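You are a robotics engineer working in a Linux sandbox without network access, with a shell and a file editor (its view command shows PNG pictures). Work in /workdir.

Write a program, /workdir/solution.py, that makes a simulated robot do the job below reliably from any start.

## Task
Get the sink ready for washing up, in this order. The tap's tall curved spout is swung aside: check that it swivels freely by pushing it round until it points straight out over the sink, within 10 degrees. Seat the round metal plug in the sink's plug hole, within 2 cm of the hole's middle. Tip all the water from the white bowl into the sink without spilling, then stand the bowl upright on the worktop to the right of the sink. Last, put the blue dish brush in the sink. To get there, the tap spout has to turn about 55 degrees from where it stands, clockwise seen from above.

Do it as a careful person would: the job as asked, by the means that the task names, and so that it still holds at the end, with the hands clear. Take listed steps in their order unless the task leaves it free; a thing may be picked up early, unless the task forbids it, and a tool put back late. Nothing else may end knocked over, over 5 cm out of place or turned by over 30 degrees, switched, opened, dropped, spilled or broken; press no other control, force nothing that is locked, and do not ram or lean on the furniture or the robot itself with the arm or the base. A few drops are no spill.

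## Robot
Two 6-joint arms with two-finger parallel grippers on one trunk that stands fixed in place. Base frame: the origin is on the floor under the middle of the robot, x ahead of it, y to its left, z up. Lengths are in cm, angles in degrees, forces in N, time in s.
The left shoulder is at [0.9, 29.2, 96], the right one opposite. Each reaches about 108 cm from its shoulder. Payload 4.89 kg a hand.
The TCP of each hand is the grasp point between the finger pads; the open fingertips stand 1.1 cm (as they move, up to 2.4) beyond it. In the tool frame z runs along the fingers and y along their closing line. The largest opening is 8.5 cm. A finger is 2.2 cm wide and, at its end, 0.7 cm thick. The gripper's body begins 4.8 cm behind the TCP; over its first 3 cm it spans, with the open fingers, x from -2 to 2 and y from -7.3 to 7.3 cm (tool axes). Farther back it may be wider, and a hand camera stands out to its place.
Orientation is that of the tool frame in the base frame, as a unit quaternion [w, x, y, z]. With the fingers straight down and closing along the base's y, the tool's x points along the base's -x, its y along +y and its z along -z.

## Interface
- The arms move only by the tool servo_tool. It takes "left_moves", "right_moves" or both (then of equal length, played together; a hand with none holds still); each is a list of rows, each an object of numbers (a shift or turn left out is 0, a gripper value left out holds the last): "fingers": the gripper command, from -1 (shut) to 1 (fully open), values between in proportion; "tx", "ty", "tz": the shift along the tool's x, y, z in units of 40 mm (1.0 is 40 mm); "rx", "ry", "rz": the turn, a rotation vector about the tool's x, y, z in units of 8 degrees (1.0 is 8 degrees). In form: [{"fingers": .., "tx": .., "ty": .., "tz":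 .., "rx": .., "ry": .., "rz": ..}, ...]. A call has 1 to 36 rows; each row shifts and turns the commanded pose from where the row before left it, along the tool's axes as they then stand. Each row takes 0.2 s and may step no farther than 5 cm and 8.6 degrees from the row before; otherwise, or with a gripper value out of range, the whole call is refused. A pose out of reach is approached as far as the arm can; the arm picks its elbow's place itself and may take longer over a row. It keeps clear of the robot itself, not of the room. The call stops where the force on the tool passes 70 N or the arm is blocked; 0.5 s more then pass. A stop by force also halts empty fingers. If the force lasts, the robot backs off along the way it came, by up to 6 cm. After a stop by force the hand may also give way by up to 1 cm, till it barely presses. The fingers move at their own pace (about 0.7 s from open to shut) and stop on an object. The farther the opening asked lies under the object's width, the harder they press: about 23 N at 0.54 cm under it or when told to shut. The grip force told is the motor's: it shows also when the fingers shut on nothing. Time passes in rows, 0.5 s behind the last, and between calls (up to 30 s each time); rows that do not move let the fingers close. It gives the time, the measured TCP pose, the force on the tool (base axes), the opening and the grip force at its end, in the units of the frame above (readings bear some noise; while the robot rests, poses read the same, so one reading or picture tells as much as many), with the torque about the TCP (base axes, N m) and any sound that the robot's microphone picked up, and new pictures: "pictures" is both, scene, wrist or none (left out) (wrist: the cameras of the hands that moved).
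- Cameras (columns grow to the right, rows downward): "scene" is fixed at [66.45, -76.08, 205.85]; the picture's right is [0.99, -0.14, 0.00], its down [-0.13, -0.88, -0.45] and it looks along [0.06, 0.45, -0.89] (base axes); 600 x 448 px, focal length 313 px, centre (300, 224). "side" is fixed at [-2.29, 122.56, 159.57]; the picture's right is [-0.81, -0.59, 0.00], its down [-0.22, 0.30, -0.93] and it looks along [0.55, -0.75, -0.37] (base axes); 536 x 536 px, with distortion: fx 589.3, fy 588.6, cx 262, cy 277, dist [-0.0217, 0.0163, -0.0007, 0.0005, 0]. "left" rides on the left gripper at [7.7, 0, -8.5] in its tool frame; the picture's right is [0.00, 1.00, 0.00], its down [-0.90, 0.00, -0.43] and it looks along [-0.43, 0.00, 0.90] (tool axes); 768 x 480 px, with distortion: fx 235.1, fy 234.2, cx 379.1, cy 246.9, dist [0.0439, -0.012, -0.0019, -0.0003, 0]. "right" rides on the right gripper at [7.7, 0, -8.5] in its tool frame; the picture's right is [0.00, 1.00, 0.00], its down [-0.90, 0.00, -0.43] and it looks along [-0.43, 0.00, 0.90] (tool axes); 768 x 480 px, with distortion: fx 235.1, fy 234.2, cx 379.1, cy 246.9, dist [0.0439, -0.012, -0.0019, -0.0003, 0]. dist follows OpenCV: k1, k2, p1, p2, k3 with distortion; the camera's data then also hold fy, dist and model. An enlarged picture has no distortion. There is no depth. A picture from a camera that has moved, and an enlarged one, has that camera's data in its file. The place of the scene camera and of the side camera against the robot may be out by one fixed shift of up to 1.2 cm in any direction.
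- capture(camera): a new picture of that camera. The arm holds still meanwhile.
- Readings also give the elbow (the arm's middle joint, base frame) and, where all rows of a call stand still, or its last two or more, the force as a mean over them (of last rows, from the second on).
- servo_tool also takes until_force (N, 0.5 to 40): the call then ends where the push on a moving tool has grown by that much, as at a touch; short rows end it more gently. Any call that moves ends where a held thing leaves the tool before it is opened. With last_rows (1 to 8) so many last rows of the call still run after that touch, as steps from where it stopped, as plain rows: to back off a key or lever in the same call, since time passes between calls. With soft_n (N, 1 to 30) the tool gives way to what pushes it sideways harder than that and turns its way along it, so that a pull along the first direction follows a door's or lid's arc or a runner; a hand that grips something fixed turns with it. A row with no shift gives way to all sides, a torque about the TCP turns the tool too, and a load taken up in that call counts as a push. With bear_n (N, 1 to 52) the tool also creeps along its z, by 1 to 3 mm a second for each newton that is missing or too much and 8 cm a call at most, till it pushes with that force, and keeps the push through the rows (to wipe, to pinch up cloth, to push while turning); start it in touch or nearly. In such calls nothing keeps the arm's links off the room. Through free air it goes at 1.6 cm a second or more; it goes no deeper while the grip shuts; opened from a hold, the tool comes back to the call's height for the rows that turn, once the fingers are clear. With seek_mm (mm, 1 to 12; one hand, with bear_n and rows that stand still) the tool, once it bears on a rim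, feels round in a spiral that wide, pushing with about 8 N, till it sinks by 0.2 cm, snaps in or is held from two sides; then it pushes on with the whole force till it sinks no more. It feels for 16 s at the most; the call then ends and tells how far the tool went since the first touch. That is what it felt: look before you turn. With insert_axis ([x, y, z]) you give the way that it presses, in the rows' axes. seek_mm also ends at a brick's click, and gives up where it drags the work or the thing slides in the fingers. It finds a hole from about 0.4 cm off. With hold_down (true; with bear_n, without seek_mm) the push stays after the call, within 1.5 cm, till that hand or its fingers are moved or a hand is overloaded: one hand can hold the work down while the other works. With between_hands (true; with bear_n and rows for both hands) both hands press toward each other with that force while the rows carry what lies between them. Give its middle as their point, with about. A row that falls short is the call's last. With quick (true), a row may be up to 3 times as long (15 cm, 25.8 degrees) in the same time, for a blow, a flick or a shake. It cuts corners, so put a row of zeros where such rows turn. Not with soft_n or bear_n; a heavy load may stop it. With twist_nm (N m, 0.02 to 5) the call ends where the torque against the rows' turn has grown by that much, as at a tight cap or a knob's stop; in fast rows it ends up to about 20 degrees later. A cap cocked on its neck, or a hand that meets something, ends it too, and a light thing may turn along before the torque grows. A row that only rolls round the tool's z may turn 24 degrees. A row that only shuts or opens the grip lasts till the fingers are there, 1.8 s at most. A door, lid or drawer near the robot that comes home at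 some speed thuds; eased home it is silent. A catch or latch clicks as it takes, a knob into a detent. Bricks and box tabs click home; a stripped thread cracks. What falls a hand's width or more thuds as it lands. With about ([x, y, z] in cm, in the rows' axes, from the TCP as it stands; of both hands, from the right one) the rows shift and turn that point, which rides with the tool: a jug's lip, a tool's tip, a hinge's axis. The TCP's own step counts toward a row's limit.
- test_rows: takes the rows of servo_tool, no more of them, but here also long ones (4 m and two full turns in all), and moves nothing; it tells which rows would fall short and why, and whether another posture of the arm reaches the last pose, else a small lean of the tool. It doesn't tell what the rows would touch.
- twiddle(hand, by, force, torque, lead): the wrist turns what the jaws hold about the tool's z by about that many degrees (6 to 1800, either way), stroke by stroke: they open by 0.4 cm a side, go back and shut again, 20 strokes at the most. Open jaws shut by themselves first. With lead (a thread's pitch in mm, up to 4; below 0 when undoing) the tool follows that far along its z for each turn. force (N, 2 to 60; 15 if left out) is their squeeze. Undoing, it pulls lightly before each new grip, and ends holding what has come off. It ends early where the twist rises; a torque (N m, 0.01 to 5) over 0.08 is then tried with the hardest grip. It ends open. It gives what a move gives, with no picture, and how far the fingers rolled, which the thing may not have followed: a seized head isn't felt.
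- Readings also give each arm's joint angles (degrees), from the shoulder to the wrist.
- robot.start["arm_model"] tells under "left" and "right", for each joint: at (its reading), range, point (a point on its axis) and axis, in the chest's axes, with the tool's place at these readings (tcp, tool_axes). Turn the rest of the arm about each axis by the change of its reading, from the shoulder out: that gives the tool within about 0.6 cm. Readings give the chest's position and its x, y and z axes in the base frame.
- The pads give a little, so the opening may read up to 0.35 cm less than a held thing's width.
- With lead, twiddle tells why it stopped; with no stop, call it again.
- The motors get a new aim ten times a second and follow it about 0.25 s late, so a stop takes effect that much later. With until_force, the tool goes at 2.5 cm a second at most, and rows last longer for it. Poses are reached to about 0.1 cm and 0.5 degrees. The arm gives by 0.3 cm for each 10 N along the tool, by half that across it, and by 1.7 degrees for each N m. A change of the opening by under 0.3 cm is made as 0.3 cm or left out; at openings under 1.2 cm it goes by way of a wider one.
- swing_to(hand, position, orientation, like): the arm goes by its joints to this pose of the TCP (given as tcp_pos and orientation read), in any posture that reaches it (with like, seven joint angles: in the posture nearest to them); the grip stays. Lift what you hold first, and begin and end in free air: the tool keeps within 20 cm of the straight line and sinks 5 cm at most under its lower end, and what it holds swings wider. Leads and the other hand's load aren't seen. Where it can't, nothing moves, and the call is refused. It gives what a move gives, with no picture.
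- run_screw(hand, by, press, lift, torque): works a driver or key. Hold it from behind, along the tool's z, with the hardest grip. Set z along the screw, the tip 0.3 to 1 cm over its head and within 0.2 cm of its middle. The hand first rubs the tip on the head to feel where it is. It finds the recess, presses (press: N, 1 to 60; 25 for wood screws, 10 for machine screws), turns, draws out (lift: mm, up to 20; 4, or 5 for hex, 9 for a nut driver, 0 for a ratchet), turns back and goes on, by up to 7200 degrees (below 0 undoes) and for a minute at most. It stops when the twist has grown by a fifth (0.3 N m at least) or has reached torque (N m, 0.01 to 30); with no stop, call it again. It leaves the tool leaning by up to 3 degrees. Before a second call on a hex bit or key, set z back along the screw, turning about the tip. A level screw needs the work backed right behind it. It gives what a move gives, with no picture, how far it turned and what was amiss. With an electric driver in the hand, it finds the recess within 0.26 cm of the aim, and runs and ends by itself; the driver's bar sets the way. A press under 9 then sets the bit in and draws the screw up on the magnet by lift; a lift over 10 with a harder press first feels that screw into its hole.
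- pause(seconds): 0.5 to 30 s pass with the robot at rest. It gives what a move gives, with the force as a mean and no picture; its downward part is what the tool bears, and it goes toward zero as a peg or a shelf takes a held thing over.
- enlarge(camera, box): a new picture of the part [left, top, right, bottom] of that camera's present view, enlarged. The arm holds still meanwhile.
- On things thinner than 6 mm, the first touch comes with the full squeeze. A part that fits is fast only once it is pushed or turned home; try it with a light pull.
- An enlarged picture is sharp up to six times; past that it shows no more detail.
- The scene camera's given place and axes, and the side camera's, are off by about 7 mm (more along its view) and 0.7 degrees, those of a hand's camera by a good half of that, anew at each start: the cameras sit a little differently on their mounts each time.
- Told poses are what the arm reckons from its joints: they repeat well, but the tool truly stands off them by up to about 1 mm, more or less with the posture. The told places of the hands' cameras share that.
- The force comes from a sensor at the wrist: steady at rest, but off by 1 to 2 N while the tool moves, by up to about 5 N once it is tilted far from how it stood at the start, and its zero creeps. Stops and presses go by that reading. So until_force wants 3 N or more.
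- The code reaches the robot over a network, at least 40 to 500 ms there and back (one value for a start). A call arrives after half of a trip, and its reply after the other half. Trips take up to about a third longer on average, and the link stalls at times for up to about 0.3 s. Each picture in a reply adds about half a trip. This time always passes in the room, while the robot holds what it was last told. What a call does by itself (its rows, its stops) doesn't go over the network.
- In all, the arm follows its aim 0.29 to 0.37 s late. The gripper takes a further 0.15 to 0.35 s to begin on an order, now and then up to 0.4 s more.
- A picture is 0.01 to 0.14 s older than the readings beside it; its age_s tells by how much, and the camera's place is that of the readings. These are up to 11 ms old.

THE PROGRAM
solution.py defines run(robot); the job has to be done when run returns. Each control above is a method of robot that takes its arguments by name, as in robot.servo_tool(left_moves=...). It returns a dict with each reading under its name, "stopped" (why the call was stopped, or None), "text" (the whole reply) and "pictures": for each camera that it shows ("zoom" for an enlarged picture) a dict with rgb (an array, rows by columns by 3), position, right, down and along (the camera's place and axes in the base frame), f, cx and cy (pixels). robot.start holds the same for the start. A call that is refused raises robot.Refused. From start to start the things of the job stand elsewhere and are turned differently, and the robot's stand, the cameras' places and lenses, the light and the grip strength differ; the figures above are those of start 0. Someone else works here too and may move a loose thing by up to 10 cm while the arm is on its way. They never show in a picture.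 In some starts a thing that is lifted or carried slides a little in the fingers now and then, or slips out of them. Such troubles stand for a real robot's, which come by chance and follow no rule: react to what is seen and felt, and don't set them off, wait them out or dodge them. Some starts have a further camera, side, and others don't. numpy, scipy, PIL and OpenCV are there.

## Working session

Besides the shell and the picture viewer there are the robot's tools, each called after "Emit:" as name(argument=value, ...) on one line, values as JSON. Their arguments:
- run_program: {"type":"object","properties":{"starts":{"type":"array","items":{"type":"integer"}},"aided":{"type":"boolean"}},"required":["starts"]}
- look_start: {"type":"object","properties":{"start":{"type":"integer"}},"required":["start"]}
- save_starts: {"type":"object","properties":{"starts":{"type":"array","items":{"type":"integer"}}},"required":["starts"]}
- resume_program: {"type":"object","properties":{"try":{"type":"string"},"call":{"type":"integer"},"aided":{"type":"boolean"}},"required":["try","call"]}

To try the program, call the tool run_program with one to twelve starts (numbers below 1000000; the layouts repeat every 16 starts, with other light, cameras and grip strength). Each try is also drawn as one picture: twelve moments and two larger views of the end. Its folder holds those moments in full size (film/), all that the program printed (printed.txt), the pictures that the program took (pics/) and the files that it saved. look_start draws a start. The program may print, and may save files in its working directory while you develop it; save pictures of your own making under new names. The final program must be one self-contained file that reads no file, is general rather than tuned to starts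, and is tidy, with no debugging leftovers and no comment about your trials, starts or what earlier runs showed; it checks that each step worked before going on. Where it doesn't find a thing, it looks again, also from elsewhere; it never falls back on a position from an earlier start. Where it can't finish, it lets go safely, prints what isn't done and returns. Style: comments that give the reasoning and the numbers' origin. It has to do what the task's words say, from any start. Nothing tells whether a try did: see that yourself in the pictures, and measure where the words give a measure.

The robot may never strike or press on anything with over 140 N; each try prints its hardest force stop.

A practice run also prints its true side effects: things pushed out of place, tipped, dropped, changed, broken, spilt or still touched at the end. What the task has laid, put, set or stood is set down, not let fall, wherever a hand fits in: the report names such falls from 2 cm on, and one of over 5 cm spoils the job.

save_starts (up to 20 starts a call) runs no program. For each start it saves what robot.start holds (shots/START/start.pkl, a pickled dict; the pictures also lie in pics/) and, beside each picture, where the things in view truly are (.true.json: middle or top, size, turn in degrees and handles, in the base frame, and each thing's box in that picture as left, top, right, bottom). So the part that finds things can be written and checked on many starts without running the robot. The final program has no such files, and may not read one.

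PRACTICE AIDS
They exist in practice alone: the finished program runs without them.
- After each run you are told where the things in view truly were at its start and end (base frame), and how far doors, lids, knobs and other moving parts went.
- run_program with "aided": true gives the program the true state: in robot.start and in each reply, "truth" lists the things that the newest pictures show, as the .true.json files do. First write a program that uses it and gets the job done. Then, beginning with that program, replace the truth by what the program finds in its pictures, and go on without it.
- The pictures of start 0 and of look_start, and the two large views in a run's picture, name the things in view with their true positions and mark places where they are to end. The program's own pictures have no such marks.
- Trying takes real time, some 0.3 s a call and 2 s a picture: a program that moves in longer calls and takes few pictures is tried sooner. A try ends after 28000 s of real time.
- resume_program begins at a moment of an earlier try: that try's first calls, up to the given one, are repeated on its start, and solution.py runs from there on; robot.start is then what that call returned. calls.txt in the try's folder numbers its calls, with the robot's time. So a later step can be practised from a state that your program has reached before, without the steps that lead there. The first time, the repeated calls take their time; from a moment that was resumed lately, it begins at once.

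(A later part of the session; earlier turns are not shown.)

View /workdir/runs/022_start8/film.png

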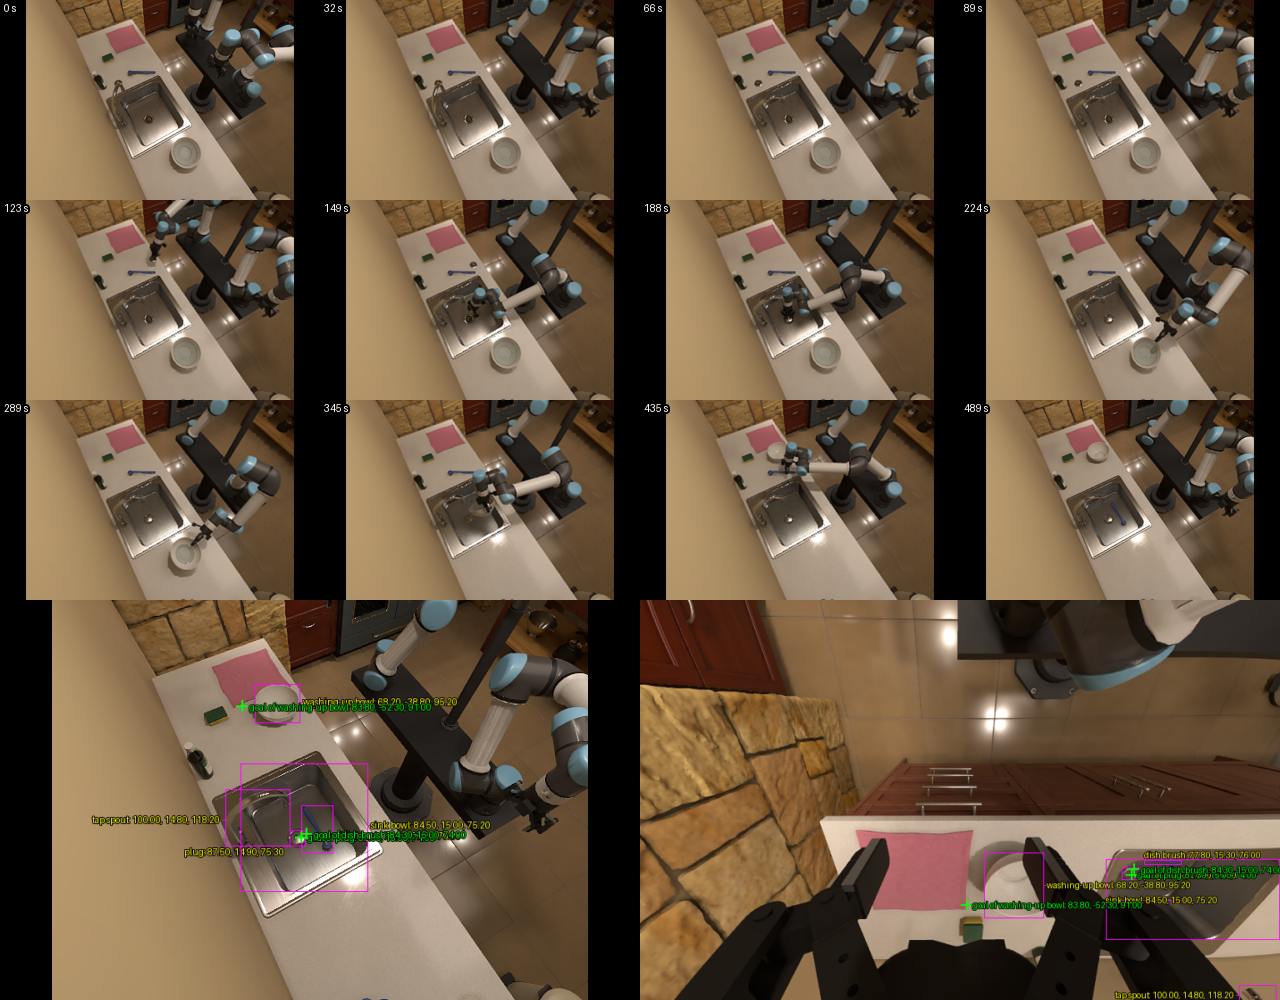

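```bash
cd /workdir && ls && wc -l src/*.py && cat src/a_head.py
```

```text
build.py
d7.py
ds.py
ed.py
exp1.py
exp2.py
exp3.py
exp4.py
exp5.py
exphand.py
explib.py
lg.sh
lv.py
mk.sh
mock.py
mont.py
my
pics
ps.py
runs
shots
show.sh
solution.py
src
src_v1
src_v2
st.sh
start0
t1.py
t2.py
t3.py
t4.py
t5.py
t6.py
t7.py
t_b.py
t_f.py
t_plan.py
t_plan2.py
t_v.py
tools.py
v1.py
v2.py
v3.py
v4.py
v5.py
v6.py
v7.py
vt.py
x10.py
x11.py
x12.py
x6.py
x7.py
x8.py
x9.py
x_lib.py
xb.py
  140 src/a_head.py
  232 src/b_model.py
  332 src/c_vision.py
  137 src/d_hand.py
  393 src/e_job.py
  262 src/f_steps.py
   71 src/z_debug.py
 1567 total
"""Gets the sink ready for washing up: spout, plug, bowl of water, dish brush.

Lengths are in cm, angles in degrees, forces in N. Places are in the base frame, unless they
are called (u, v, w): those are measured from the point of the worktop's plane that lies over
the plug hole, u toward the wall, v to the left and w up.

The sizes of the things below were measured in enlarged, rectified pictures of them. Where the
things stand is found anew in the pictures, right before each is touched.
"""
import itertools
from collections import namedtuple

import cv2
import numpy as np
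from scipy import ndimage
from scipy.spatial import KDTree
from scipy.spatial.transform import Rotation

X, Y, Z = np.eye(3)

# The worktop and the sink, as (u, v, w).
USUAL_TOP = 91.0             # standard worktop height: only the seed of the fit to the sink
FRONT_U, WALL_U = -34.5, 27.1
FLANGE_U, FLANGE_V = 25.5, 27.0      # half sizes of the sink's steel flange
BASIN_U, BASIN_V = (-20.3, 14.3), 21.8
BASIN_CORNER, BASIN_DEPTH = 6.0, 17.0
SEAL_R = 2.5                 # the middle of the black seal in the plug hole, 1 cm wide

# The tap: a riser, a half circle and a short piece that hangs down, all of one tube.
TAP_U = 20.5
SPOUT_REACH, SPOUT_BEND_W, SPOUT_TIP_W, SPOUT_TUBE = 19.0, 25.2, 20.7, 1.1

# The loose things.
PLUG_R, PLUG_EDGE_H = 3.4, 0.35
KNOB_R, KNOB_H = 0.95, 2.15          # the knob's head: its radius and the height of its middle
BOWL_R, BOWL_H, BOWL_FOOT_R = 9.9, 8.5, 4.55
BRUSH_HEAD_X, BRUSH_HEAD_R, BRUSH_HEAD_H = 10.0, 2.1, 3.1    # from the middle of its 25 cm
BOTTLE_R, BOTTLE_H = 2.9, 20.5

FULL_GAP = 8.5
CALL_ROWS = 36


class Trouble(Exception):
    """A step can't be done."""


# --------------------------------------------------------------------------------------------
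# Geometry
# --------------------------------------------------------------------------------------------

Pose = namedtuple("Pose", "p R")


def unit(v):
    return v / np.maximum(np.linalg.norm(v, axis=-1, keepdims=True), 1e-9)


def turn(axis, degrees):
    return Rotation.from_rotvec(unit(np.asarray(axis, float)) * np.radians(degrees)).as_matrix()


def heading(degrees):
    """The level unit vector (or vectors) at this angle from the base's x."""
    a = np.radians(degrees)
    return np.stack([np.cos(a), np.sin(a), np.zeros_like(a)], -1)


def bearing(v):
    return float(np.degrees(np.arctan2(v[1], v[0])))


def wrap(degrees):
    return (degrees + 180.0) % 360.0 - 180.0


def level_distance(a, b):
    return float(np.hypot(a[0] - b[0], a[1] - b[1]))


def compose(a, b):
    return Pose(a.p + a.R @ b.p, a.R @ b.R)


def invert(a):
    return Pose(-a.R.T @ a.p, a.R.T)


def shifted(pose, by):
    return Pose(pose.p + by, pose.R)


def backed(pose, by):
    """The tool drawn back along its fingers."""
    return shifted(pose, -by * pose.R[:, 2])


def upright(place, yaw):
    return Pose(np.asarray(place, float), turn(Z, yaw))


def tool_axes(yaw, lean=0.0, toward=0.0):
    """Fingers down with the camera looking along `yaw`, then their tips swung by `lean` toward
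    the heading `toward`."""
    return turn(np.cross(heading(toward), Z), lean) @ turn(Z, yaw) @ np.diag([-1.0, 1.0, -1.0])


def tip_reach(gap):
    """How far the fingertips stand beyond the TCP: 2.4 shut, 1.1 open, on the links' arc."""
    return 2.4 - 1.3 * (gap / FULL_GAP) ** 2.5


def leg(a, b, anchor=np.zeros(3), step=3.0, swing=7.0, long_way=False, eased=False):
    """Poses from a to b (both included) on which the tool's point `anchor` goes straight.

    Eased, the speed rises and falls as a half sine, once for each call that the leg takes;
    `step` and `swing` are then its peak."""
    spin = Rotation.from_matrix(b.R @ a.R.T).as_rotvec()
    angle = np.linalg.norm(spin)
    if long_way:
        spin, angle = spin * (1 - 2 * np.pi / angle), 2 * np.pi - angle
    start, end = a.p + a.R @ anchor, b.p + b.R @ anchor
    way = np.linalg.norm(end - start) + angle * np.linalg.norm(anchor)
    count = max(way / step, np.degrees(angle) / swing, 0.1) * (np.pi / 2 if eased else 1.0)
    calls = int(np.ceil(count / (CALL_ROWS - 2))) if eased else 1
    s = np.linspace(0, calls, calls * int(np.ceil(count / calls)) + 1)
    if eased:
        s = (s // 1 + (1 - np.cos(np.pi * (s % 1))) / 2) / calls
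    R = Rotation.from_rotvec(s[:, None] * spin).as_matrix() @ a.R
    return Pose(start + s[:, None] * (end - start) - R @ anchor, R)


def joined(legs):
    return Pose(*(np.concatenate([parts[0][:1]] + [part[1:] for part in parts])
                  for parts in zip(*legs)))


def through(poses, **how):
    """The straight legs through these poses, as one path."""
    return joined([leg(a, b, **how) for a, b in zip(poses, poses[1:])])
```

```bash
cd /workdir && cat src/b_model.py
```

```text
# --------------------------------------------------------------------------------------------
# The arm and the room as solids. The controller keeps clear of the robot only, so every path
# is tried on these first.
# --------------------------------------------------------------------------------------------

def balls_between(a, b, count):
    return [a + (b - a) * s for s in np.linspace(0, 1, count)]


def hand_balls(gap):
    """Rows of x, y, z, radius in the tool frame; the first four are the fingers."""
    half, tip = gap / 2, tip_reach(gap)
    fingers = [(0, s * (half + out), tip - back, 1.1)
               for s in (-1, 1) for out, back in ((0.1, 1.0), (0.5, 3.0))]
    links = [(0, s * min(half + 2.3, 5.3), tip - 5.5, 2.0) for s in (-1, 1)]
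    knuckles = [(0, s * 4.8, -8.0, 2.4) for s in (-1, 1)]
    body = [(0, 0, z, 4.2) for z in (-9.0, -12.5, -16.0, -19.5, -23.0, -26.2)]
    camera = [(8.3, 0, -9.8, 3.3), (5.0, 0, -11.5, 2.2), (-5.0, 0, -10.5, 2.8)]
    return np.array(fingers + links + knuckles + body + camera, float)


class Arm:
    """One arm in the posture it starts in (elbow up), solved in closed form."""

    def __init__(self, start, hand):
        model = start["arm_model"][hand]
        axes = np.array(start["chest axes"]).T
        point = np.array(model["point"]) @ axes.T + start["chest position"]
        tcp = axes @ model["tcp"] + start["chest position"]
        self.side = 1 if hand == "right" else -1
        self.base = point[0]
        across = unit(point[1] - point[0])
        offset = (point - self.base) @ across
        in_plane = point - offset[:, None] * across
        self.upper_offset, self.fore_offset, self.wrist_offset = offset[[1, 3, 5]]
        self.upper = np.linalg.norm(in_plane[3] - in_plane[1])
        self.fore = np.linalg.norm(in_plane[4] - in_plane[3])
        along = axes @ np.array(model["tool_axes"][2])
        self.tool = (tcp - point[5]) @ along
        self.wrist = np.linalg.norm(tcp - self.tool * along - point[5])

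    def outward(self, place):
        """The heading of the arm's plane when its wrist is over this place."""
        d = place - self.base
        return bearing(d) - self.side * np.degrees(
            np.arcsin(min(1.0, self.wrist_offset / np.hypot(d[0], d[1]))))

    def links(self, path):
        """Balls that cover the links at each pose, their radii, and what the joints have left
        before a limit, in cm or the like."""
        z_tool, x_tool = path.R[:, :, 2], path.R[:, :, 0]
        hub = path.p - self.tool * z_tool
        d = hub - self.base
        radius = np.hypot(d[:, 0], d[:, 1])
        plane = np.arctan2(d[:, 1], d[:, 0]) - self.side * np.arcsin(
            np.minimum(1.0, self.wrist_offset / radius))
        out = heading(np.degrees(plane))
        across = self.side * np.cross(Z, out)
        normal = self.side * np.cross(z_tool, across)
        link = unit(normal)
        wrist2 = hub - self.wrist * link
        wrist1 = wrist2 - (self.wrist_offset - self.fore_offset) * across
        ahead, above = np.sum((wrist1 - self.base) * out, 1), wrist1[:, 2] - self.base[2]
        span = np.hypot(ahead, above)
        rise = np.arctan2(above, ahead) + np.arccos(np.clip(
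            (self.upper ** 2 + span ** 2 - self.fore ** 2) / (2 * self.upper * span), -1, 1))
        bend = self.base + self.upper * (np.cos(rise)[:, None] * out + np.sin(rise)[:, None] * Z)
        elbow = bend + self.fore_offset * across
        roll = np.degrees(np.unwrap(np.arctan2(
            np.sum(np.cross(x_tool, link) * z_tool, 1), -np.sum(link * x_tool, 1))))
        # Radii: the links' and housings' own, as the fixed cameras show them, rounded up.
        parts = [(balls_between(self.base + self.upper_offset * across,
                                bend + self.upper_offset * across, 6)[2:], 5.5),
                 (balls_between(elbow + 2 * across, elbow + 14 * across, 3), 6.2),
                 (balls_between(elbow, wrist1, 10), 4.4),
                 (balls_between(wrist1 - 2 * across, wrist2, 4), 4.3),
                 (balls_between(wrist2 - link, hub, 4), 4.3)]
        centres = np.stack([c for balls, _ in parts for c in balls], 1)
        radii = np.array([r for balls, r in parts for _ in balls])
        left = np.min([
            2.0 * (self.upper + self.fore - span),       # a straight elbow
            span - 22.0, radius - 22.0,                  # folded, or over its own base
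            35.0 * (np.linalg.norm(normal, axis=1) - 0.2),   # the wrist's singularity
            (175.0 - np.abs(roll)) / 5.0], 0)            # the last joint's range
        return centres, radii, left


Solid = namedtuple("Solid", "a b radius height")     # stands on the line a-b, grown by radius


def solid_distance(solid, points):
    a, ab = solid.a[:2], solid.b[:2] - solid.a[:2]
    d = points[..., :2] - a
    s = np.clip(d @ ab / max(ab @ ab, 1e-9), 0, 1)
    aside = np.linalg.norm(d - s[..., None] * ab, axis=-1) - solid.radius
    over = points[..., 2] - solid.a[2] - solid.height
    return np.where((aside > 0) & (over > 0), np.hypot(aside, over), np.maximum(aside, over))


class Kitchen:
    """The sink's frame, the spout's angle and the loose things as they were last seen."""

    def __init__(self, frame):
        self.frame = frame
        self.yaw = bearing(frame.R[:, 0])
        self.top = frame.p[2]
        # The angles at which the spout may stand (0 is straight out): any, till it is measured.
        self.spout = list(range(-60, 61, 15))
        self.solids = {}

    def at(self, u, v, w=0.0):
        return self.frame.p + self.frame.R @ np.array([u, v, w], float)

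    def local(self, points):
        return (points - self.frame.p) @ self.frame.R

    def hole(self):
        return self.at(0, 0, -BASIN_DEPTH)

    def spout_way(self, angle):
        return heading(self.yaw + 180.0 + angle)

    def spout_end(self, angle, w):
        return self.at(TAP_U, 0, w) + SPOUT_REACH * self.spout_way(angle)

    def inside_basin(self, points):
        """How far the points lie inside the basin's walls, seen from above."""
        q = self.local(points)
        du = np.abs(q[..., 0] - np.mean(BASIN_U)) - (np.ptp(BASIN_U) / 2 - BASIN_CORNER)
        dv = np.abs(q[..., 1]) - (BASIN_V - BASIN_CORNER)
        return BASIN_CORNER - (np.hypot(np.maximum(du, 0), np.maximum(dv, 0))
                               + np.minimum(np.maximum(du, dv), 0))

    def places(self, near=None, within=np.inf):
        """Grids of the places where a thing may stand: on the worktop, and in the basin.

        The corners of the flange and of the basin are left out: they are as round as the plug."""
        uv = grid([(FRONT_U + WALL_U) / 2, 0, 0], [(WALL_U - FRONT_U) / 2, 100, 0],
                  [PLACE_STEP, PLACE_STEP, 0])
        places = self.frame.p + uv @ self.frame.R.T
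        if near is not None:
            places = places[np.linalg.norm((places - near)[:, :2], axis=1) < within]
        inside = self.inside_basin(places)
        corner = np.abs(np.abs(self.local(places)[:, :2]) - [FLANGE_U - 3.4, FLANGE_V - 3.4]).max(1)
        return places[(inside < 0) & (corner > 2.5)], places[inside > 4.2] - BASIN_DEPTH * Z

    def floor_in_sight(self, eye, places):
        """Those places on the basin's floor that its rim doesn't hide."""
        crossing = places + (eye - places) * (self.top - places[:, 2:]) / (eye[2] - places[:, 2:])
        return places[(self.inside_basin(crossing) > 0) | (eye[2] < self.top)]

    def worktop_distance(self, points):
        q = self.local(points)
        before, w = FRONT_U - q[..., 0], q[..., 2]
        slab = np.where((before > 0) & (w > 0), np.hypot(before, w), np.maximum(before, w))
        inside = self.inside_basin(points)
        basin = np.minimum(np.hypot(inside, np.maximum(w, 0)), w + BASIN_DEPTH)
        return np.where(inside > 0, basin, slab)

    def spout_distance(self, points, angle):
        d = points - self.at(TAP_U, 0)
        way = self.spout_way(angle)
        r, aside, w = d @ way, d @ np.cross(Z, way), d[..., 2]
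        bend = SPOUT_REACH / 2
        arc = np.abs(np.hypot(r - bend, w - SPOUT_BEND_W) - bend)
        straight = np.minimum(np.abs(r), np.hypot(r - SPOUT_REACH, np.maximum(SPOUT_TIP_W - w, 0)))
        return np.hypot(np.where(w > SPOUT_BEND_W, arc, straight), aside) - SPOUT_TUBE

    def distance(self, points, ignore=()):
        """From the points to the wall, the tap and the loose things."""
        # The tap's body and its lever, which stands 7 cm to the right and 17 cm high.
        body = Solid(self.at(TAP_U, 0), self.at(TAP_U, -7.0), 3.0, 17.5)
        d = [WALL_U - self.local(points)[..., 0], solid_distance(body, points)]
        d += [solid_distance(solid, points) for name, solids in self.solids.items()
              for solid in solids if name not in ignore]
        if "spout" not in ignore:
            d += [self.spout_distance(points, angle) for angle in self.spout]
        return np.min(d, 0)

    def slack(self, arm, path, gap, load=None, ignore=(), landing=False):
        """The least room that the arm, the hand and its load have anywhere on the path.

        `load` holds balls in the tool frame. With `landing`, the fingers and the load are meant
        to come down to the surface under them, so that doesn't count."""
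        centres, radii, left = arm.links(path)
        hand = hand_balls(gap)
        low = np.arange(len(hand)) < 6
        if load is not None:
            hand, low = np.vstack([hand, load]), np.r_[low, np.ones(len(load), bool)]
        riding = path.p[:, None] + np.einsum("nij,mj->nmi", path.R, hand[:, :3])
        lifted = riding + (5.0 if landing else 0.0) * low[:, None] * Z
        forearm = slice(7, 18)
        own = (np.linalg.norm(riding[:, :, None] - centres[:, None, forearm], axis=-1)
               - hand[:, 3, None] - radii[forearm])
        return min(left.min(), own.min() + 2.0,
                   (self.worktop_distance(centres) - radii).min(),
                   (self.distance(centres, [n for n in ignore if n != "spout"]) - radii).min(),
                   (self.worktop_distance(lifted) - hand[:, 3]).min(),
                   (self.distance(riding, ignore) - hand[:, 3]).min())


def plug_balls():
    return np.array([(*(2.9 * heading(a))[:2], 0.5, 0.5) for a in range(0, 360, 45)])


def bowl_balls():
    """Points on the bowl's rim, belly and foot, from the middle of its foot."""
    rings = ((BOWL_R, BOWL_H, 24), (8.6, 4.2, 16), (BOWL_FOOT_R, 0.0, 8))
    return np.array([(*(r * heading(360.0 * i / n))[:2], h, 0.1)
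                     for r, h, n in rings for i in range(n)])


def brush_height(x):
    """Of the middle of the handle, as the brush stands on its bristles and its tail."""
    return np.interp(x, [-11.5, -6.5, 0.0, 5.0, 7.0], [0.8, 1.3, 2.4, 3.2, 3.3])


def brush_half_width(x):
    return np.interp(x, [-4.0, 0.5, 4.0, 8.0], [1.15, 0.85, 0.8, 1.0])


def brush_balls():
    """The brush from its middle on the ground, with its head toward +x."""
    handle = [(x, 0, brush_height(x), 1.0) for x in np.linspace(-11.5, 7, 9)]
    return np.array(handle + [(BRUSH_HEAD_X, 0, 2.5, 2.6)])


def carried(balls, hold):
    """A thing's balls in the tool frame; `hold` is the tool's pose in the thing's frame."""
    return np.c_[(balls[:, :3] - hold.p) @ hold.R, balls[:, 3]]
```

```bash
cd /workdir && cat src/c_vision.py
```

```text
# --------------------------------------------------------------------------------------------
# Seeing. Each thing's outline is projected into a hand camera's picture, and the place is
# sought at which the contrast across that outline is highest.
# --------------------------------------------------------------------------------------------

PLACE_STEP = 0.4     # of the grid of places that is searched: the width of the bowl's rim


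class View:
    """One picture of a hand camera. Colours are kept as logarithms, so that a difference is a
    contrast whatever the exposure, and a colour cast only adds a constant."""

    def __init__(self, picture, camera):
        self.camera = camera
        self.focal = np.array([picture["f"], picture.get("fy", picture["f"])])
        self.middle = np.array([picture["cx"], picture["cy"]])
        self.dist = picture.get("dist", np.zeros(5))
        logs = np.log(picture["rgb"].astype(np.float32) + 6.0)
        self.light = cv2.GaussianBlur(logs.mean(2), (0, 0), 0.7)
        red, green, blue = np.moveaxis(cv2.GaussianBlur(logs, (0, 0), 1.2), 2, 0)
        self.blue, self.green = blue - red, green - (red + blue) / 2

    def hide(self, balls):
        """Blanks what these balls (rows of x, y, z, radius) cover."""
        rows, columns = np.indices(self.light.shape)
        rays = unit(np.dstack([(np.dstack([columns, rows]) - self.middle) / self.focal,
                               np.ones(rows.shape)]))
        for ball in balls:
            centre = (ball[:3] - self.camera.p) @ self.camera.R
            covered = rays @ centre > np.sqrt(max(centre @ centre - ball[3] ** 2, 0.0))
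            for image in (self.light, self.blue, self.green):
                image[covered] = np.nan

    def pixels(self, points):
        q = (points - self.camera.p) @ self.camera.R
        # Beyond 68 degrees off the axis the lens model folds back; that is off the picture.
        ahead = q[..., 2] > 0.4 * np.hypot(q[..., 0], q[..., 1])
        depth = np.where(ahead, q[..., 2], 1.0)
        x, y = q[..., 0] / depth, q[..., 1] / depth
        k1, k2, p1, p2, k3 = self.dist
        r2 = x * x + y * y
        grow = 1 + r2 * (k1 + r2 * (k2 + r2 * k3))
        bent = np.stack([x * grow + 2 * p1 * x * y + p2 * (r2 + 2 * x * x),
                         y * grow + 2 * p2 * x * y + p1 * (r2 + 2 * y * y)], -1)
        return np.where(ahead[..., None], bent * self.focal + self.middle, -9.0)

    def sample(self, image, points):
        """The image's values at these points; NaN where they aren't in sight."""
        where = np.moveaxis(self.pixels(points)[..., ::-1], -1, 0)
        return ndimage.map_coordinates(image, where, order=1, cval=np.nan)

    def tone(self, image, points):
        """The median over those of the points that are in sight."""
        values = self.sample(image, points)
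        return np.nanmedian(values) if np.isfinite(values).any() else np.nan

    def step(self, points, across, image=None):
        """How much the image (by default the light) rises over these points in this way."""
        image = self.light if image is None else image
        return self.sample(image, points + across) - self.sample(image, points - across)


def vote(evidence, clear):
    """The share of an outline (the last axis) that has its evidence, from -1 to 1.

    Evidence over `clear` counts no more, so that one strong edge doesn't outweigh the rest. Up
    to a third of the outline may be out of sight without loss."""
    seen = np.maximum(np.isfinite(evidence).sum(-1), evidence.shape[-1] * 2 / 3)
    return np.nansum(np.tanh(evidence / clear), -1) / seen


def grid(start, spans, steps):
    counts = [round(span / step) if step else 0 for span, step in zip(spans, steps)]
    lines = [s + np.arange(-n, n + 1) * step for s, n, step in zip(start, counts, steps)]
    return np.stack(np.meshgrid(*lines, indexing="ij"), -1).reshape(-1, len(lines))


def search(score, candidates, steps, rounds=4, seeds=3):
    """The best fit and its score. The best few of the candidates that aren't neighbours are each
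    refined on ever finer grids, since on a coarse one a false fit may be ahead.

    `score` takes rows of parameters and how fine the grid is (1 at first)."""
    steps, fits = np.array(steps, float), []
    coarse = np.concatenate([score(part, 1.0) for part in
                             np.array_split(candidates, len(candidates) // 2000 + 1)])
    for _ in range(seeds):
        best = candidates[np.argmax(coarse)]
        coarse[np.all(np.abs(candidates - best) < 1.5 * steps + 0.01, axis=1)] = -np.inf
        for fine in 0.5 ** np.arange(1, rounds + 1):
            rows = grid(best, 2 * fine * steps, fine * steps)
            scores = score(rows, fine)
            best = rows[np.argmax(scores)]
        fits.append((best, float(scores.max())))
    return max(fits, key=lambda fit: fit[1])


def camera_shift(view, tool):
    """How far the camera truly sits from its told place, in the tool frame, or None.

    The open fingers are 12 cm from it, where 0.4 cm of mounting error make 8 pixels and the
    0.4 degrees of tilt only 1.6. The pads are 2.2 cm wide with corners of 0.5 cm radius, and
    their faces stand 8.58 cm apart."""
    half, tip = 8.58 / 2, tip_reach(FULL_GAP)
    edges = ([((-1.1, half, z), (-0.6, -0.8, 0)) for z in np.linspace(-2.4, 0.3, 8)]
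             + [((x, half, tip), (0, -0.85, 0.5)) for x in np.linspace(-0.5, 0.5, 5)]
             + [((1.01, y, tip - 0.21), (0.82, 0, 0.58)) for y in np.linspace(4.4, 4.85, 6)])
    points, across = np.swapaxes(np.concatenate([edges, np.array(edges) * [1, -1, 1]]), 0, 1)

    def score(shifts, fine):
        places = tool.p + (points - shifts[:, None]) @ tool.R.T
        return vote(view.step(places, max(0.3 * fine, 0.07) * across @ tool.R.T), 0.6)

    shift, quality = search(score, grid([0] * 3, [1.5] * 3, [0.25] * 3), [0.25] * 3)
    return shift if quality > 0.35 else None


def sink_outline():
    """Points on the edges of the white worktop (round the flange, at the front and at the
    wall), and at each the way onto the worktop."""
    along, far = np.linspace(-0.85, 0.85, 16), np.linspace(30, 60, 6)
    edges = [((s * FLANGE_U, a * FLANGE_V, 0), s * X) for s in (-1, 1) for a in along[::2]]
    edges += [((a * FLANGE_U, s * FLANGE_V, 0), s * Y) for s in (-1, 1) for a in along]
    edges += [((FRONT_U, a * 60, 0), X) for a in along]
    edges += [((WALL_U, s * v, 0), -X) for s in (-1, 1) for v in far]
    return np.swapaxes(np.array(edges, float), 0, 1)


def placed(points, rows):
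    """The points of a thing's own frame at each row of x, y, z, yaw."""
    ahead = heading(rows[:, 3])[:, None]
    return (rows[:, None, :3] + points[:, :1] * ahead + points[:, 1:2] * np.cross(Z, ahead)
            + points[:, 2:3] * Z)


def find_sink(view):
    """The sink's frame, or None. All that borders on the worktop is darker than it."""
    points, onto = sink_outline()

    def score(rows, fine):
        width = max(1.5 * fine, 0.3) * onto
        return vote(view.sample(view.light, placed(points + width, rows))
                    - view.sample(view.light, placed(points - width, rows)), 0.3)

    # Anywhere before the robot within its reach, and roughly facing it.
    steps = [1.5, 2.0, 2.0, 3.0]
    candidates = grid([85, 10, USUAL_TOP, 0], [24, 40, 6, 12], steps)
    best, quality = search(score, candidates, steps, seeds=16)
    return upright(best[:3], best[3]) if quality > 0.64 else None


def ring(count=40):
    return heading(np.arange(count) * 360.0 / count)


def find_hole(view, kitchen):
    """The plug hole's middle, by the black seal in it; None if that doesn't show."""
    rays, floor = ring(), kitchen.hole()

    def score(rows, fine):
        light = [view.sample(view.light, rows[:, None] + (SEAL_R + off) * rays)
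                 for off in (-1.1, 0.0, 1.2)]
        return vote(np.minimum(light[0], light[2]) - light[1], 1.0)

    steps = [0.3, 0.3, 0.0]
    best, quality = search(score, grid(floor, [3, 3, 0], steps), steps, 3)
    return best if quality > 0.3 else None


def is_black(view, points, around):
    """The seal is 1.5 or more darker than the steel `around` it, chrome seldom 0.9."""
    return view.sample(view.light, points) < view.tone(view.light, around) - 0.9


def seal_share(view, hole):
    """How much of the seal's ring shows: a sixth with the plug 1 cm off, near half at 2 cm."""
    return float(is_black(view, hole + SEAL_R * ring(), hole + 6.0 * ring()).mean())


def find_spout(views, kitchen):
    """The spout's angle, or None. Chrome mirrors everything, so the evidence is an edge of either
    sign on both sides of the tube, with a plain background next to it."""
    bend, radius = np.radians(np.linspace(50, 180, 20)), SPOUT_REACH / 2
    out = np.r_[radius * (1 - np.cos(bend)), np.full(4, SPOUT_REACH)]
    up = np.r_[SPOUT_BEND_W + radius * np.sin(bend),
               np.linspace(SPOUT_BEND_W - 1, SPOUT_TIP_W + 0.5, 4)]
    angles, foot = np.arange(-100.0, 100.1, 0.5), kitchen.at(TAP_U, 0)
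    tube = foot + out[:, None] * kitchen.spout_way(angles)[:, None] + up[:, None] * Z
    riser = foot + np.arange(0, SPOUT_BEND_W + 3)[:, None] * Z
    total = np.zeros(len(angles))
    for view in views:
        sight = unit(tube - view.camera.p)
        across = unit(np.cross(np.gradient(tube, axis=1), sight))
        sides, beside = ([np.abs(view.step(tube + s * r * across, 0.3 * across)) for s in (-1, 1)]
                         for r in (SPOUT_TUBE, SPOUT_TUBE + 0.9))
        evidence = (np.tanh(np.minimum(*sides) / 0.1) + np.tanh(sum(sides) / 0.4)
                    - np.tanh(sum(beside) / 0.4))
        # The riser's edges would pass for the spout's.
        apart = np.linalg.norm(sight[:, :, None] - unit(riser - view.camera.p), axis=-1).min(-1)
        evidence[apart * np.linalg.norm(riser[-1] - view.camera.p) < 2.0] = np.nan
        total += vote(evidence, 1.5) / len(views)
    return float(angles[np.argmax(total)]) if total.max() > 0.35 else None


def best_place(score, places, least, sized=False):
    """The best of these places, which lie on one level, as a frame; None below `least`.

    With `sized`, the thing's height is fitted too, by its size in the picture."""
    if not len(places):
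        return None
    best, quality = search(lambda rows, fine: score(rows[:, None], fine), places,
                           [PLACE_STEP, PLACE_STEP, PLACE_STEP if sized else 0.0], 3)
    return upright(best, 0.0) if quality > least else None


def plug_edge(view, middles, fine, image=None):
    """How much the image rises outward over the edge of the plug's disc."""
    rays = ring()
    return view.step(middles + PLUG_R * rays + PLUG_EDGE_H * Z, max(0.35 * fine, 0.15) * rays, image)


def find_plug(view, places):
    """The plug on the worktop: a round edge, with the tone of steel inside it.

    In the hand's shadow the worktop is as dark as steel, but it stays the bluer of the two."""
    images = view.light, view.blue, view.green
    worktop = [view.tone(image, places) for image in images]

    def score(middles, fine):
        edge = (vote(np.abs(plug_edge(view, middles, fine)), 0.15)
                + vote(plug_edge(view, middles, fine, view.blue), 0.06)) / 2
        light, blue, green = (view.sample(image, middles + 2.2 * ring(12) + 0.6 * Z) - tone
                              for image, tone in zip(images, worktop))
        # Steel is 0.3 to 0.9 darker than the lit worktop, 0.25 less blue and hardly greener.
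        steel = (np.abs(light + 0.6) < 0.45) & (np.abs(blue + 0.3) < 0.25) & (np.abs(green) < 0.13)
        return edge * np.minimum(1.0, 2 * steel.mean(-1))

    return best_place(score, places, 0.62)


def find_sunk_plug(view, places):
    """The plug on the sink's floor: a round edge of either sign, with no black seal inside it.

    From over 42 cm away the seal blurs, and the empty hole looks like the plug."""
    places = places[np.linalg.norm(places - view.camera.p, axis=1) < 42.0]
    inside = np.concatenate([r * ring(16) for r in (1.5, 2.1, 2.7)]) + 0.3 * Z

    def score(middles, fine):
        black = is_black(view, middles + inside, places[::7]).mean(-1)
        return vote(np.abs(plug_edge(view, middles, fine)), 0.15) - 2 * black

    return best_place(score, places, 0.66)


def find_bowl(view, places):
    """White on white, only the bowl's rim shows: a line 0.4 cm wide, lighter than both sides."""
    rays = ring(48)

    def score(middles, fine):
        rim = middles + (BOWL_R - 0.15) * rays + BOWL_H * Z
        across = unit(np.cross(np.cross(Z, rays), rim - view.camera.p))
        light = [view.sample(view.light, rim + off * across)
                 for off in (-0.4 - 0.3 * fine, -0.25 * fine, 0.0, 0.25 * fine, 0.4 + 0.3 * fine)]
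        line = np.max(light[1:4], 0)
        return vote(line - np.maximum(light[0], light[4]) + 0.01, 0.05)

    return best_place(score, places, 0.4, sized=True)


def water_tint(view, bowl):
    """How teal the bowl's bottom is against its rim: 0.09 to 0.14 under water, up to 0.03 dry.

    The shade in the bowl is warmer than the light, by 0.3 of what it is darker."""
    teal = view.blue + 2 * view.green - 0.3 * view.light
    return float(view.tone(teal, bowl.p + 2.0 * ring() + Z)
                 - view.tone(teal, bowl.p + (BOWL_R - 0.1) * ring() + BOWL_H * Z))


def brush_outline():
    """Points on the edge of the brush's blue, and the outward way at each, in its frame."""
    x = np.linspace(-11.5, 7.0, 12)
    spine = np.c_[x, 0 * x, brush_height(x)]
    head = np.array([BRUSH_HEAD_X, 0, BRUSH_HEAD_H])
    rays = heading(np.linspace(-135, 135, 16))
    points = [spine + s * brush_half_width(x)[:, None] * Y for s in (-1, 1)]
    outward = [np.tile(s * Y, (len(x), 1)) for s in (-1, 1)]
    return (np.concatenate(points + [head + BRUSH_HEAD_R * rays, [[-12.4, 0, 0.8]] * 3]),
            np.concatenate(outward + [rays, [-X] * 3]))


def find_brush(view, places):
    """The brush's frame, with x toward its head, or None."""
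    points, outward = brush_outline()
    blue = view.sample(view.blue, places + 2.2 * Z) - view.tone(view.blue, places)
    places = places[blue > 0.3][::3]
    if not len(places):
        return None

    def score(rows, fine):
        width = max(1.0 * fine, 0.4) * outward
        return vote(view.sample(view.blue, placed(points - width, rows))
                    - view.sample(view.blue, placed(points + width, rows)), 0.4)

    yaws = np.arange(0, 360, 5.0)
    candidates = np.c_[np.repeat(places, len(yaws), 0), np.tile(yaws, len(places))]
    best, quality = search(score, candidates, [0.8, 0.8, 0.0, 5.0])
    return upright(best[:3], best[3]) if quality > 0.68 else None


def find_bottle(view, places):
    """The washing-up liquid: dark at the foot and over its label, and green above that."""
    def score(middles, fine):
        toward = unit((view.camera.p - middles) * [1, 1, 0])
        aside = np.cross(Z, toward)
        front = middles + BOTTLE_R * toward
        dark = [view.sample(view.light, front + toward)
                - view.sample(view.light, front + h * Z + s * aside)
                for h in (0.6, 1.8, 12.0, 13.0) for s in (-1, 1)]
        green = [view.sample(view.green, middles + h * Z + s * aside)
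                 - view.sample(view.green, front + toward)
                 for h in (16.0, 17.5) for s in (-1, 1)]
        return vote(np.hstack([np.hstack(dark) - 0.7, 3 * (np.hstack(green) - 0.12)]), 0.5)

    return best_place(score, places, 0.45)


def find_clutter(view, places):
    """Those places that aren't seen to be bare worktop, apart from what blue covers.

    Shadows and steel only make the white warmer; cloth, sponge and bottle shift its green."""
    green, blue = (view.sample(image, places) - view.tone(image, places)
                   for image in (view.green, view.blue))
    return places[np.isnan(green) | ((np.abs(green) > 0.13) & (blue < 0.25))]
```

```bash
cd /workdir && cat src/d_hand.py
```

```text
# --------------------------------------------------------------------------------------------
# Moving
# --------------------------------------------------------------------------------------------

ROOMY = 3.5      # slack beyond which more is of no use: the models are good to about 1.5 cm
TIGHT = 0.7      # slack under which a path isn't taken


class Upset(Exception):
    """A move met something, or lost what it carried; the step is to be taken up anew."""


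class Hand:
    """One arm with its gripper and its camera."""

    def __init__(self, robot, name):
        self.robot, self.name = robot, name
        self.arm = Arm(robot.start, name)
        self.readings = robot.start
        self.aim = self.pose()       # rows go on from the commanded pose, not the measured one
        self.shifts = []             # of the camera from its told place, as measured so far
        self.load = None             # balls round what it carries, in the tool frame

    def pose(self):
        w, x, y, z = self.readings[self.name + "_orientation"]
        return Pose(np.array(self.readings[self.name + "_tcp_pos"], float),
                    Rotation.from_quat([x, y, z, w]).as_matrix())

    def gap(self):
        return self.readings[self.name + "_finger_gap"]

    def holds(self):
        """The motor presses, and the fingers aren't shut on nothing."""
        return self.readings[self.name + "_gripper_force"] > 4.0 and self.gap() > 0.4

    def send(self, rows, **how):
        """Plays the rows; tells whether they were cut short."""
        self.readings = self.robot.servo_tool(**{self.name + "_moves": rows}, **how)
        pose = self.pose()
        off = np.linalg.norm(pose.p - self.aim.p)
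        askew = np.degrees(Rotation.from_matrix(pose.R @ self.aim.R.T).magnitude())
        short = bool(self.readings["stopped"]) or off > 1.5 or askew > 5.0
        if short or off > 0.3 or askew > 1.0:
            self.aim = pose
        return short

    def follow(self, path, touch=None):
        """Goes through the path's poses; tells whether it was stopped on the way."""
        poses = list(map(Pose, *path))
        while poses:
            steps = [compose(invert(a), b) for a, b in zip([self.aim] + poses, poses[:CALL_ROWS])]
            rows = np.array([[*step.p / 4.0, *Rotation.from_matrix(step.R).as_rotvec(True) / 8.0]
                             for step in steps])
            if len(poses) > CALL_ROWS:
                # The arm halts between calls: let that be where it is slow anyway.
                speed = np.linalg.norm(rows, axis=1)
                rows = rows[:np.flatnonzero(speed < speed[4:].min() + 0.1)[-1] + 1]
            self.aim, poses = poses[len(rows) - 1], poses[len(rows):]
            rows = [dict(zip(("tx", "ty", "tz", "rx", "ry", "rz"), row)) for row in rows.tolist()]
            if self.send(rows, **({"until_force": touch} if touch else {})):
                return True
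        return False

    def move(self, path):
        """Through free air."""
        if self.follow(path):
            raise Upset(f"the {self.name} hand was stopped: {self.readings['stopped']}")

    def go(self, pose, step=3.0):
        self.move(leg(self.aim, pose, step=step, eased=True))

    def feel(self, pose, force, step):
        """Straight toward the pose, to the first touch; tells whether there was one.

        The stop takes 0.25 s and the arm gives 0.3 cm for 10 N, so rows of 0.2 cm (1 cm/s) add
        about 8 N to the force asked."""
        return self.follow(leg(self.aim, pose, step=step), force)

    def grip(self, gap):
        self.send([{"fingers": min(1.0, 2 * gap / FULL_GAP - 1)}])

    def wait(self, seconds):
        self.readings = self.robot.pause(seconds=seconds)

    def look(self):
        picture = self.robot.capture(camera=self.name)["pictures"][self.name]
        told = Pose(np.array(picture["position"], float),
                    np.array([picture[key] for key in ("right", "down", "along")], float).T)
        view, tool = View(picture, told), self.pose()
        if self.gap() > FULL_GAP - 0.1 and len(self.shifts) < 7:
            shift = camera_shift(view, tool)
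            self.shifts += [] if shift is None else [shift]
        if self.shifts:
            view.camera = shifted(told, tool.R @ np.median(self.shifts, 0))
        balls = hand_balls(self.gap())[:9]
        view.hide(np.c_[tool.p + balls[:, :3] @ tool.R.T, balls[:, 3] + 0.3])
        return view


def over_rim(kitchen, pose):
    """The pose drawn back along the fingers till it is clear of the basin, if it is in it."""
    depth = kitchen.top + 8.0 - pose.p[2]
    return backed(pose, depth / -pose.R[2, 2]) if depth > 9.0 else pose


def route(kitchen, hand, goal, step=4.0, swing=8.0, anchor=np.zeros(3)):
    """The shortest of a few ways to the goal that has room: straight, or lifted on the way and,
    if need be, drawn toward the robot."""
    start, end = over_rim(kitchen, hand.aim), over_rim(kitchen, goal)
    how = dict(step=step, swing=swing, anchor=anchor, eased=True)

    def slack(path):
        return kitchen.slack(hand.arm, path, hand.gap(), hand.load)

    def lifted(pose, w, u):
        q = kitchen.local(pose.p)
        return Pose(kitchen.at(min(q[0], u), q[1], max(q[2], w)), pose.R)

    # No way has more room than its ends.
    wanted = min(ROOMY, slack(leg(start, start)) - 0.3, slack(leg(end, end)) - 0.3)
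    best, most = None, -np.inf
    for u, w in itertools.product((np.inf, -18.0, -30.0), (0.0, 12.0, 20.0, 28.0, 36.0)):
        a, b = lifted(start, w, u), lifted(end, w, u)
        spin = Rotation.from_matrix(b.R @ a.R.T).magnitude()
        for long_way in (False, True)[:1 + (spin > 0.5)]:
            path = joined([leg(start, a, **how), leg(a, b, long_way=long_way, **how),
                           leg(b, end, **how)])
            room = slack(path)
            if room > most:
                best, most = path, room
            if most >= wanted:
                break
        if most >= wanted:
            break
    if most < min(TIGHT, wanted - 0.5):
        raise Trouble(f"the {hand.name} hand has no free way")
    return joined([leg(hand.aim, start, **how), best, leg(end, goal, **how)])
```

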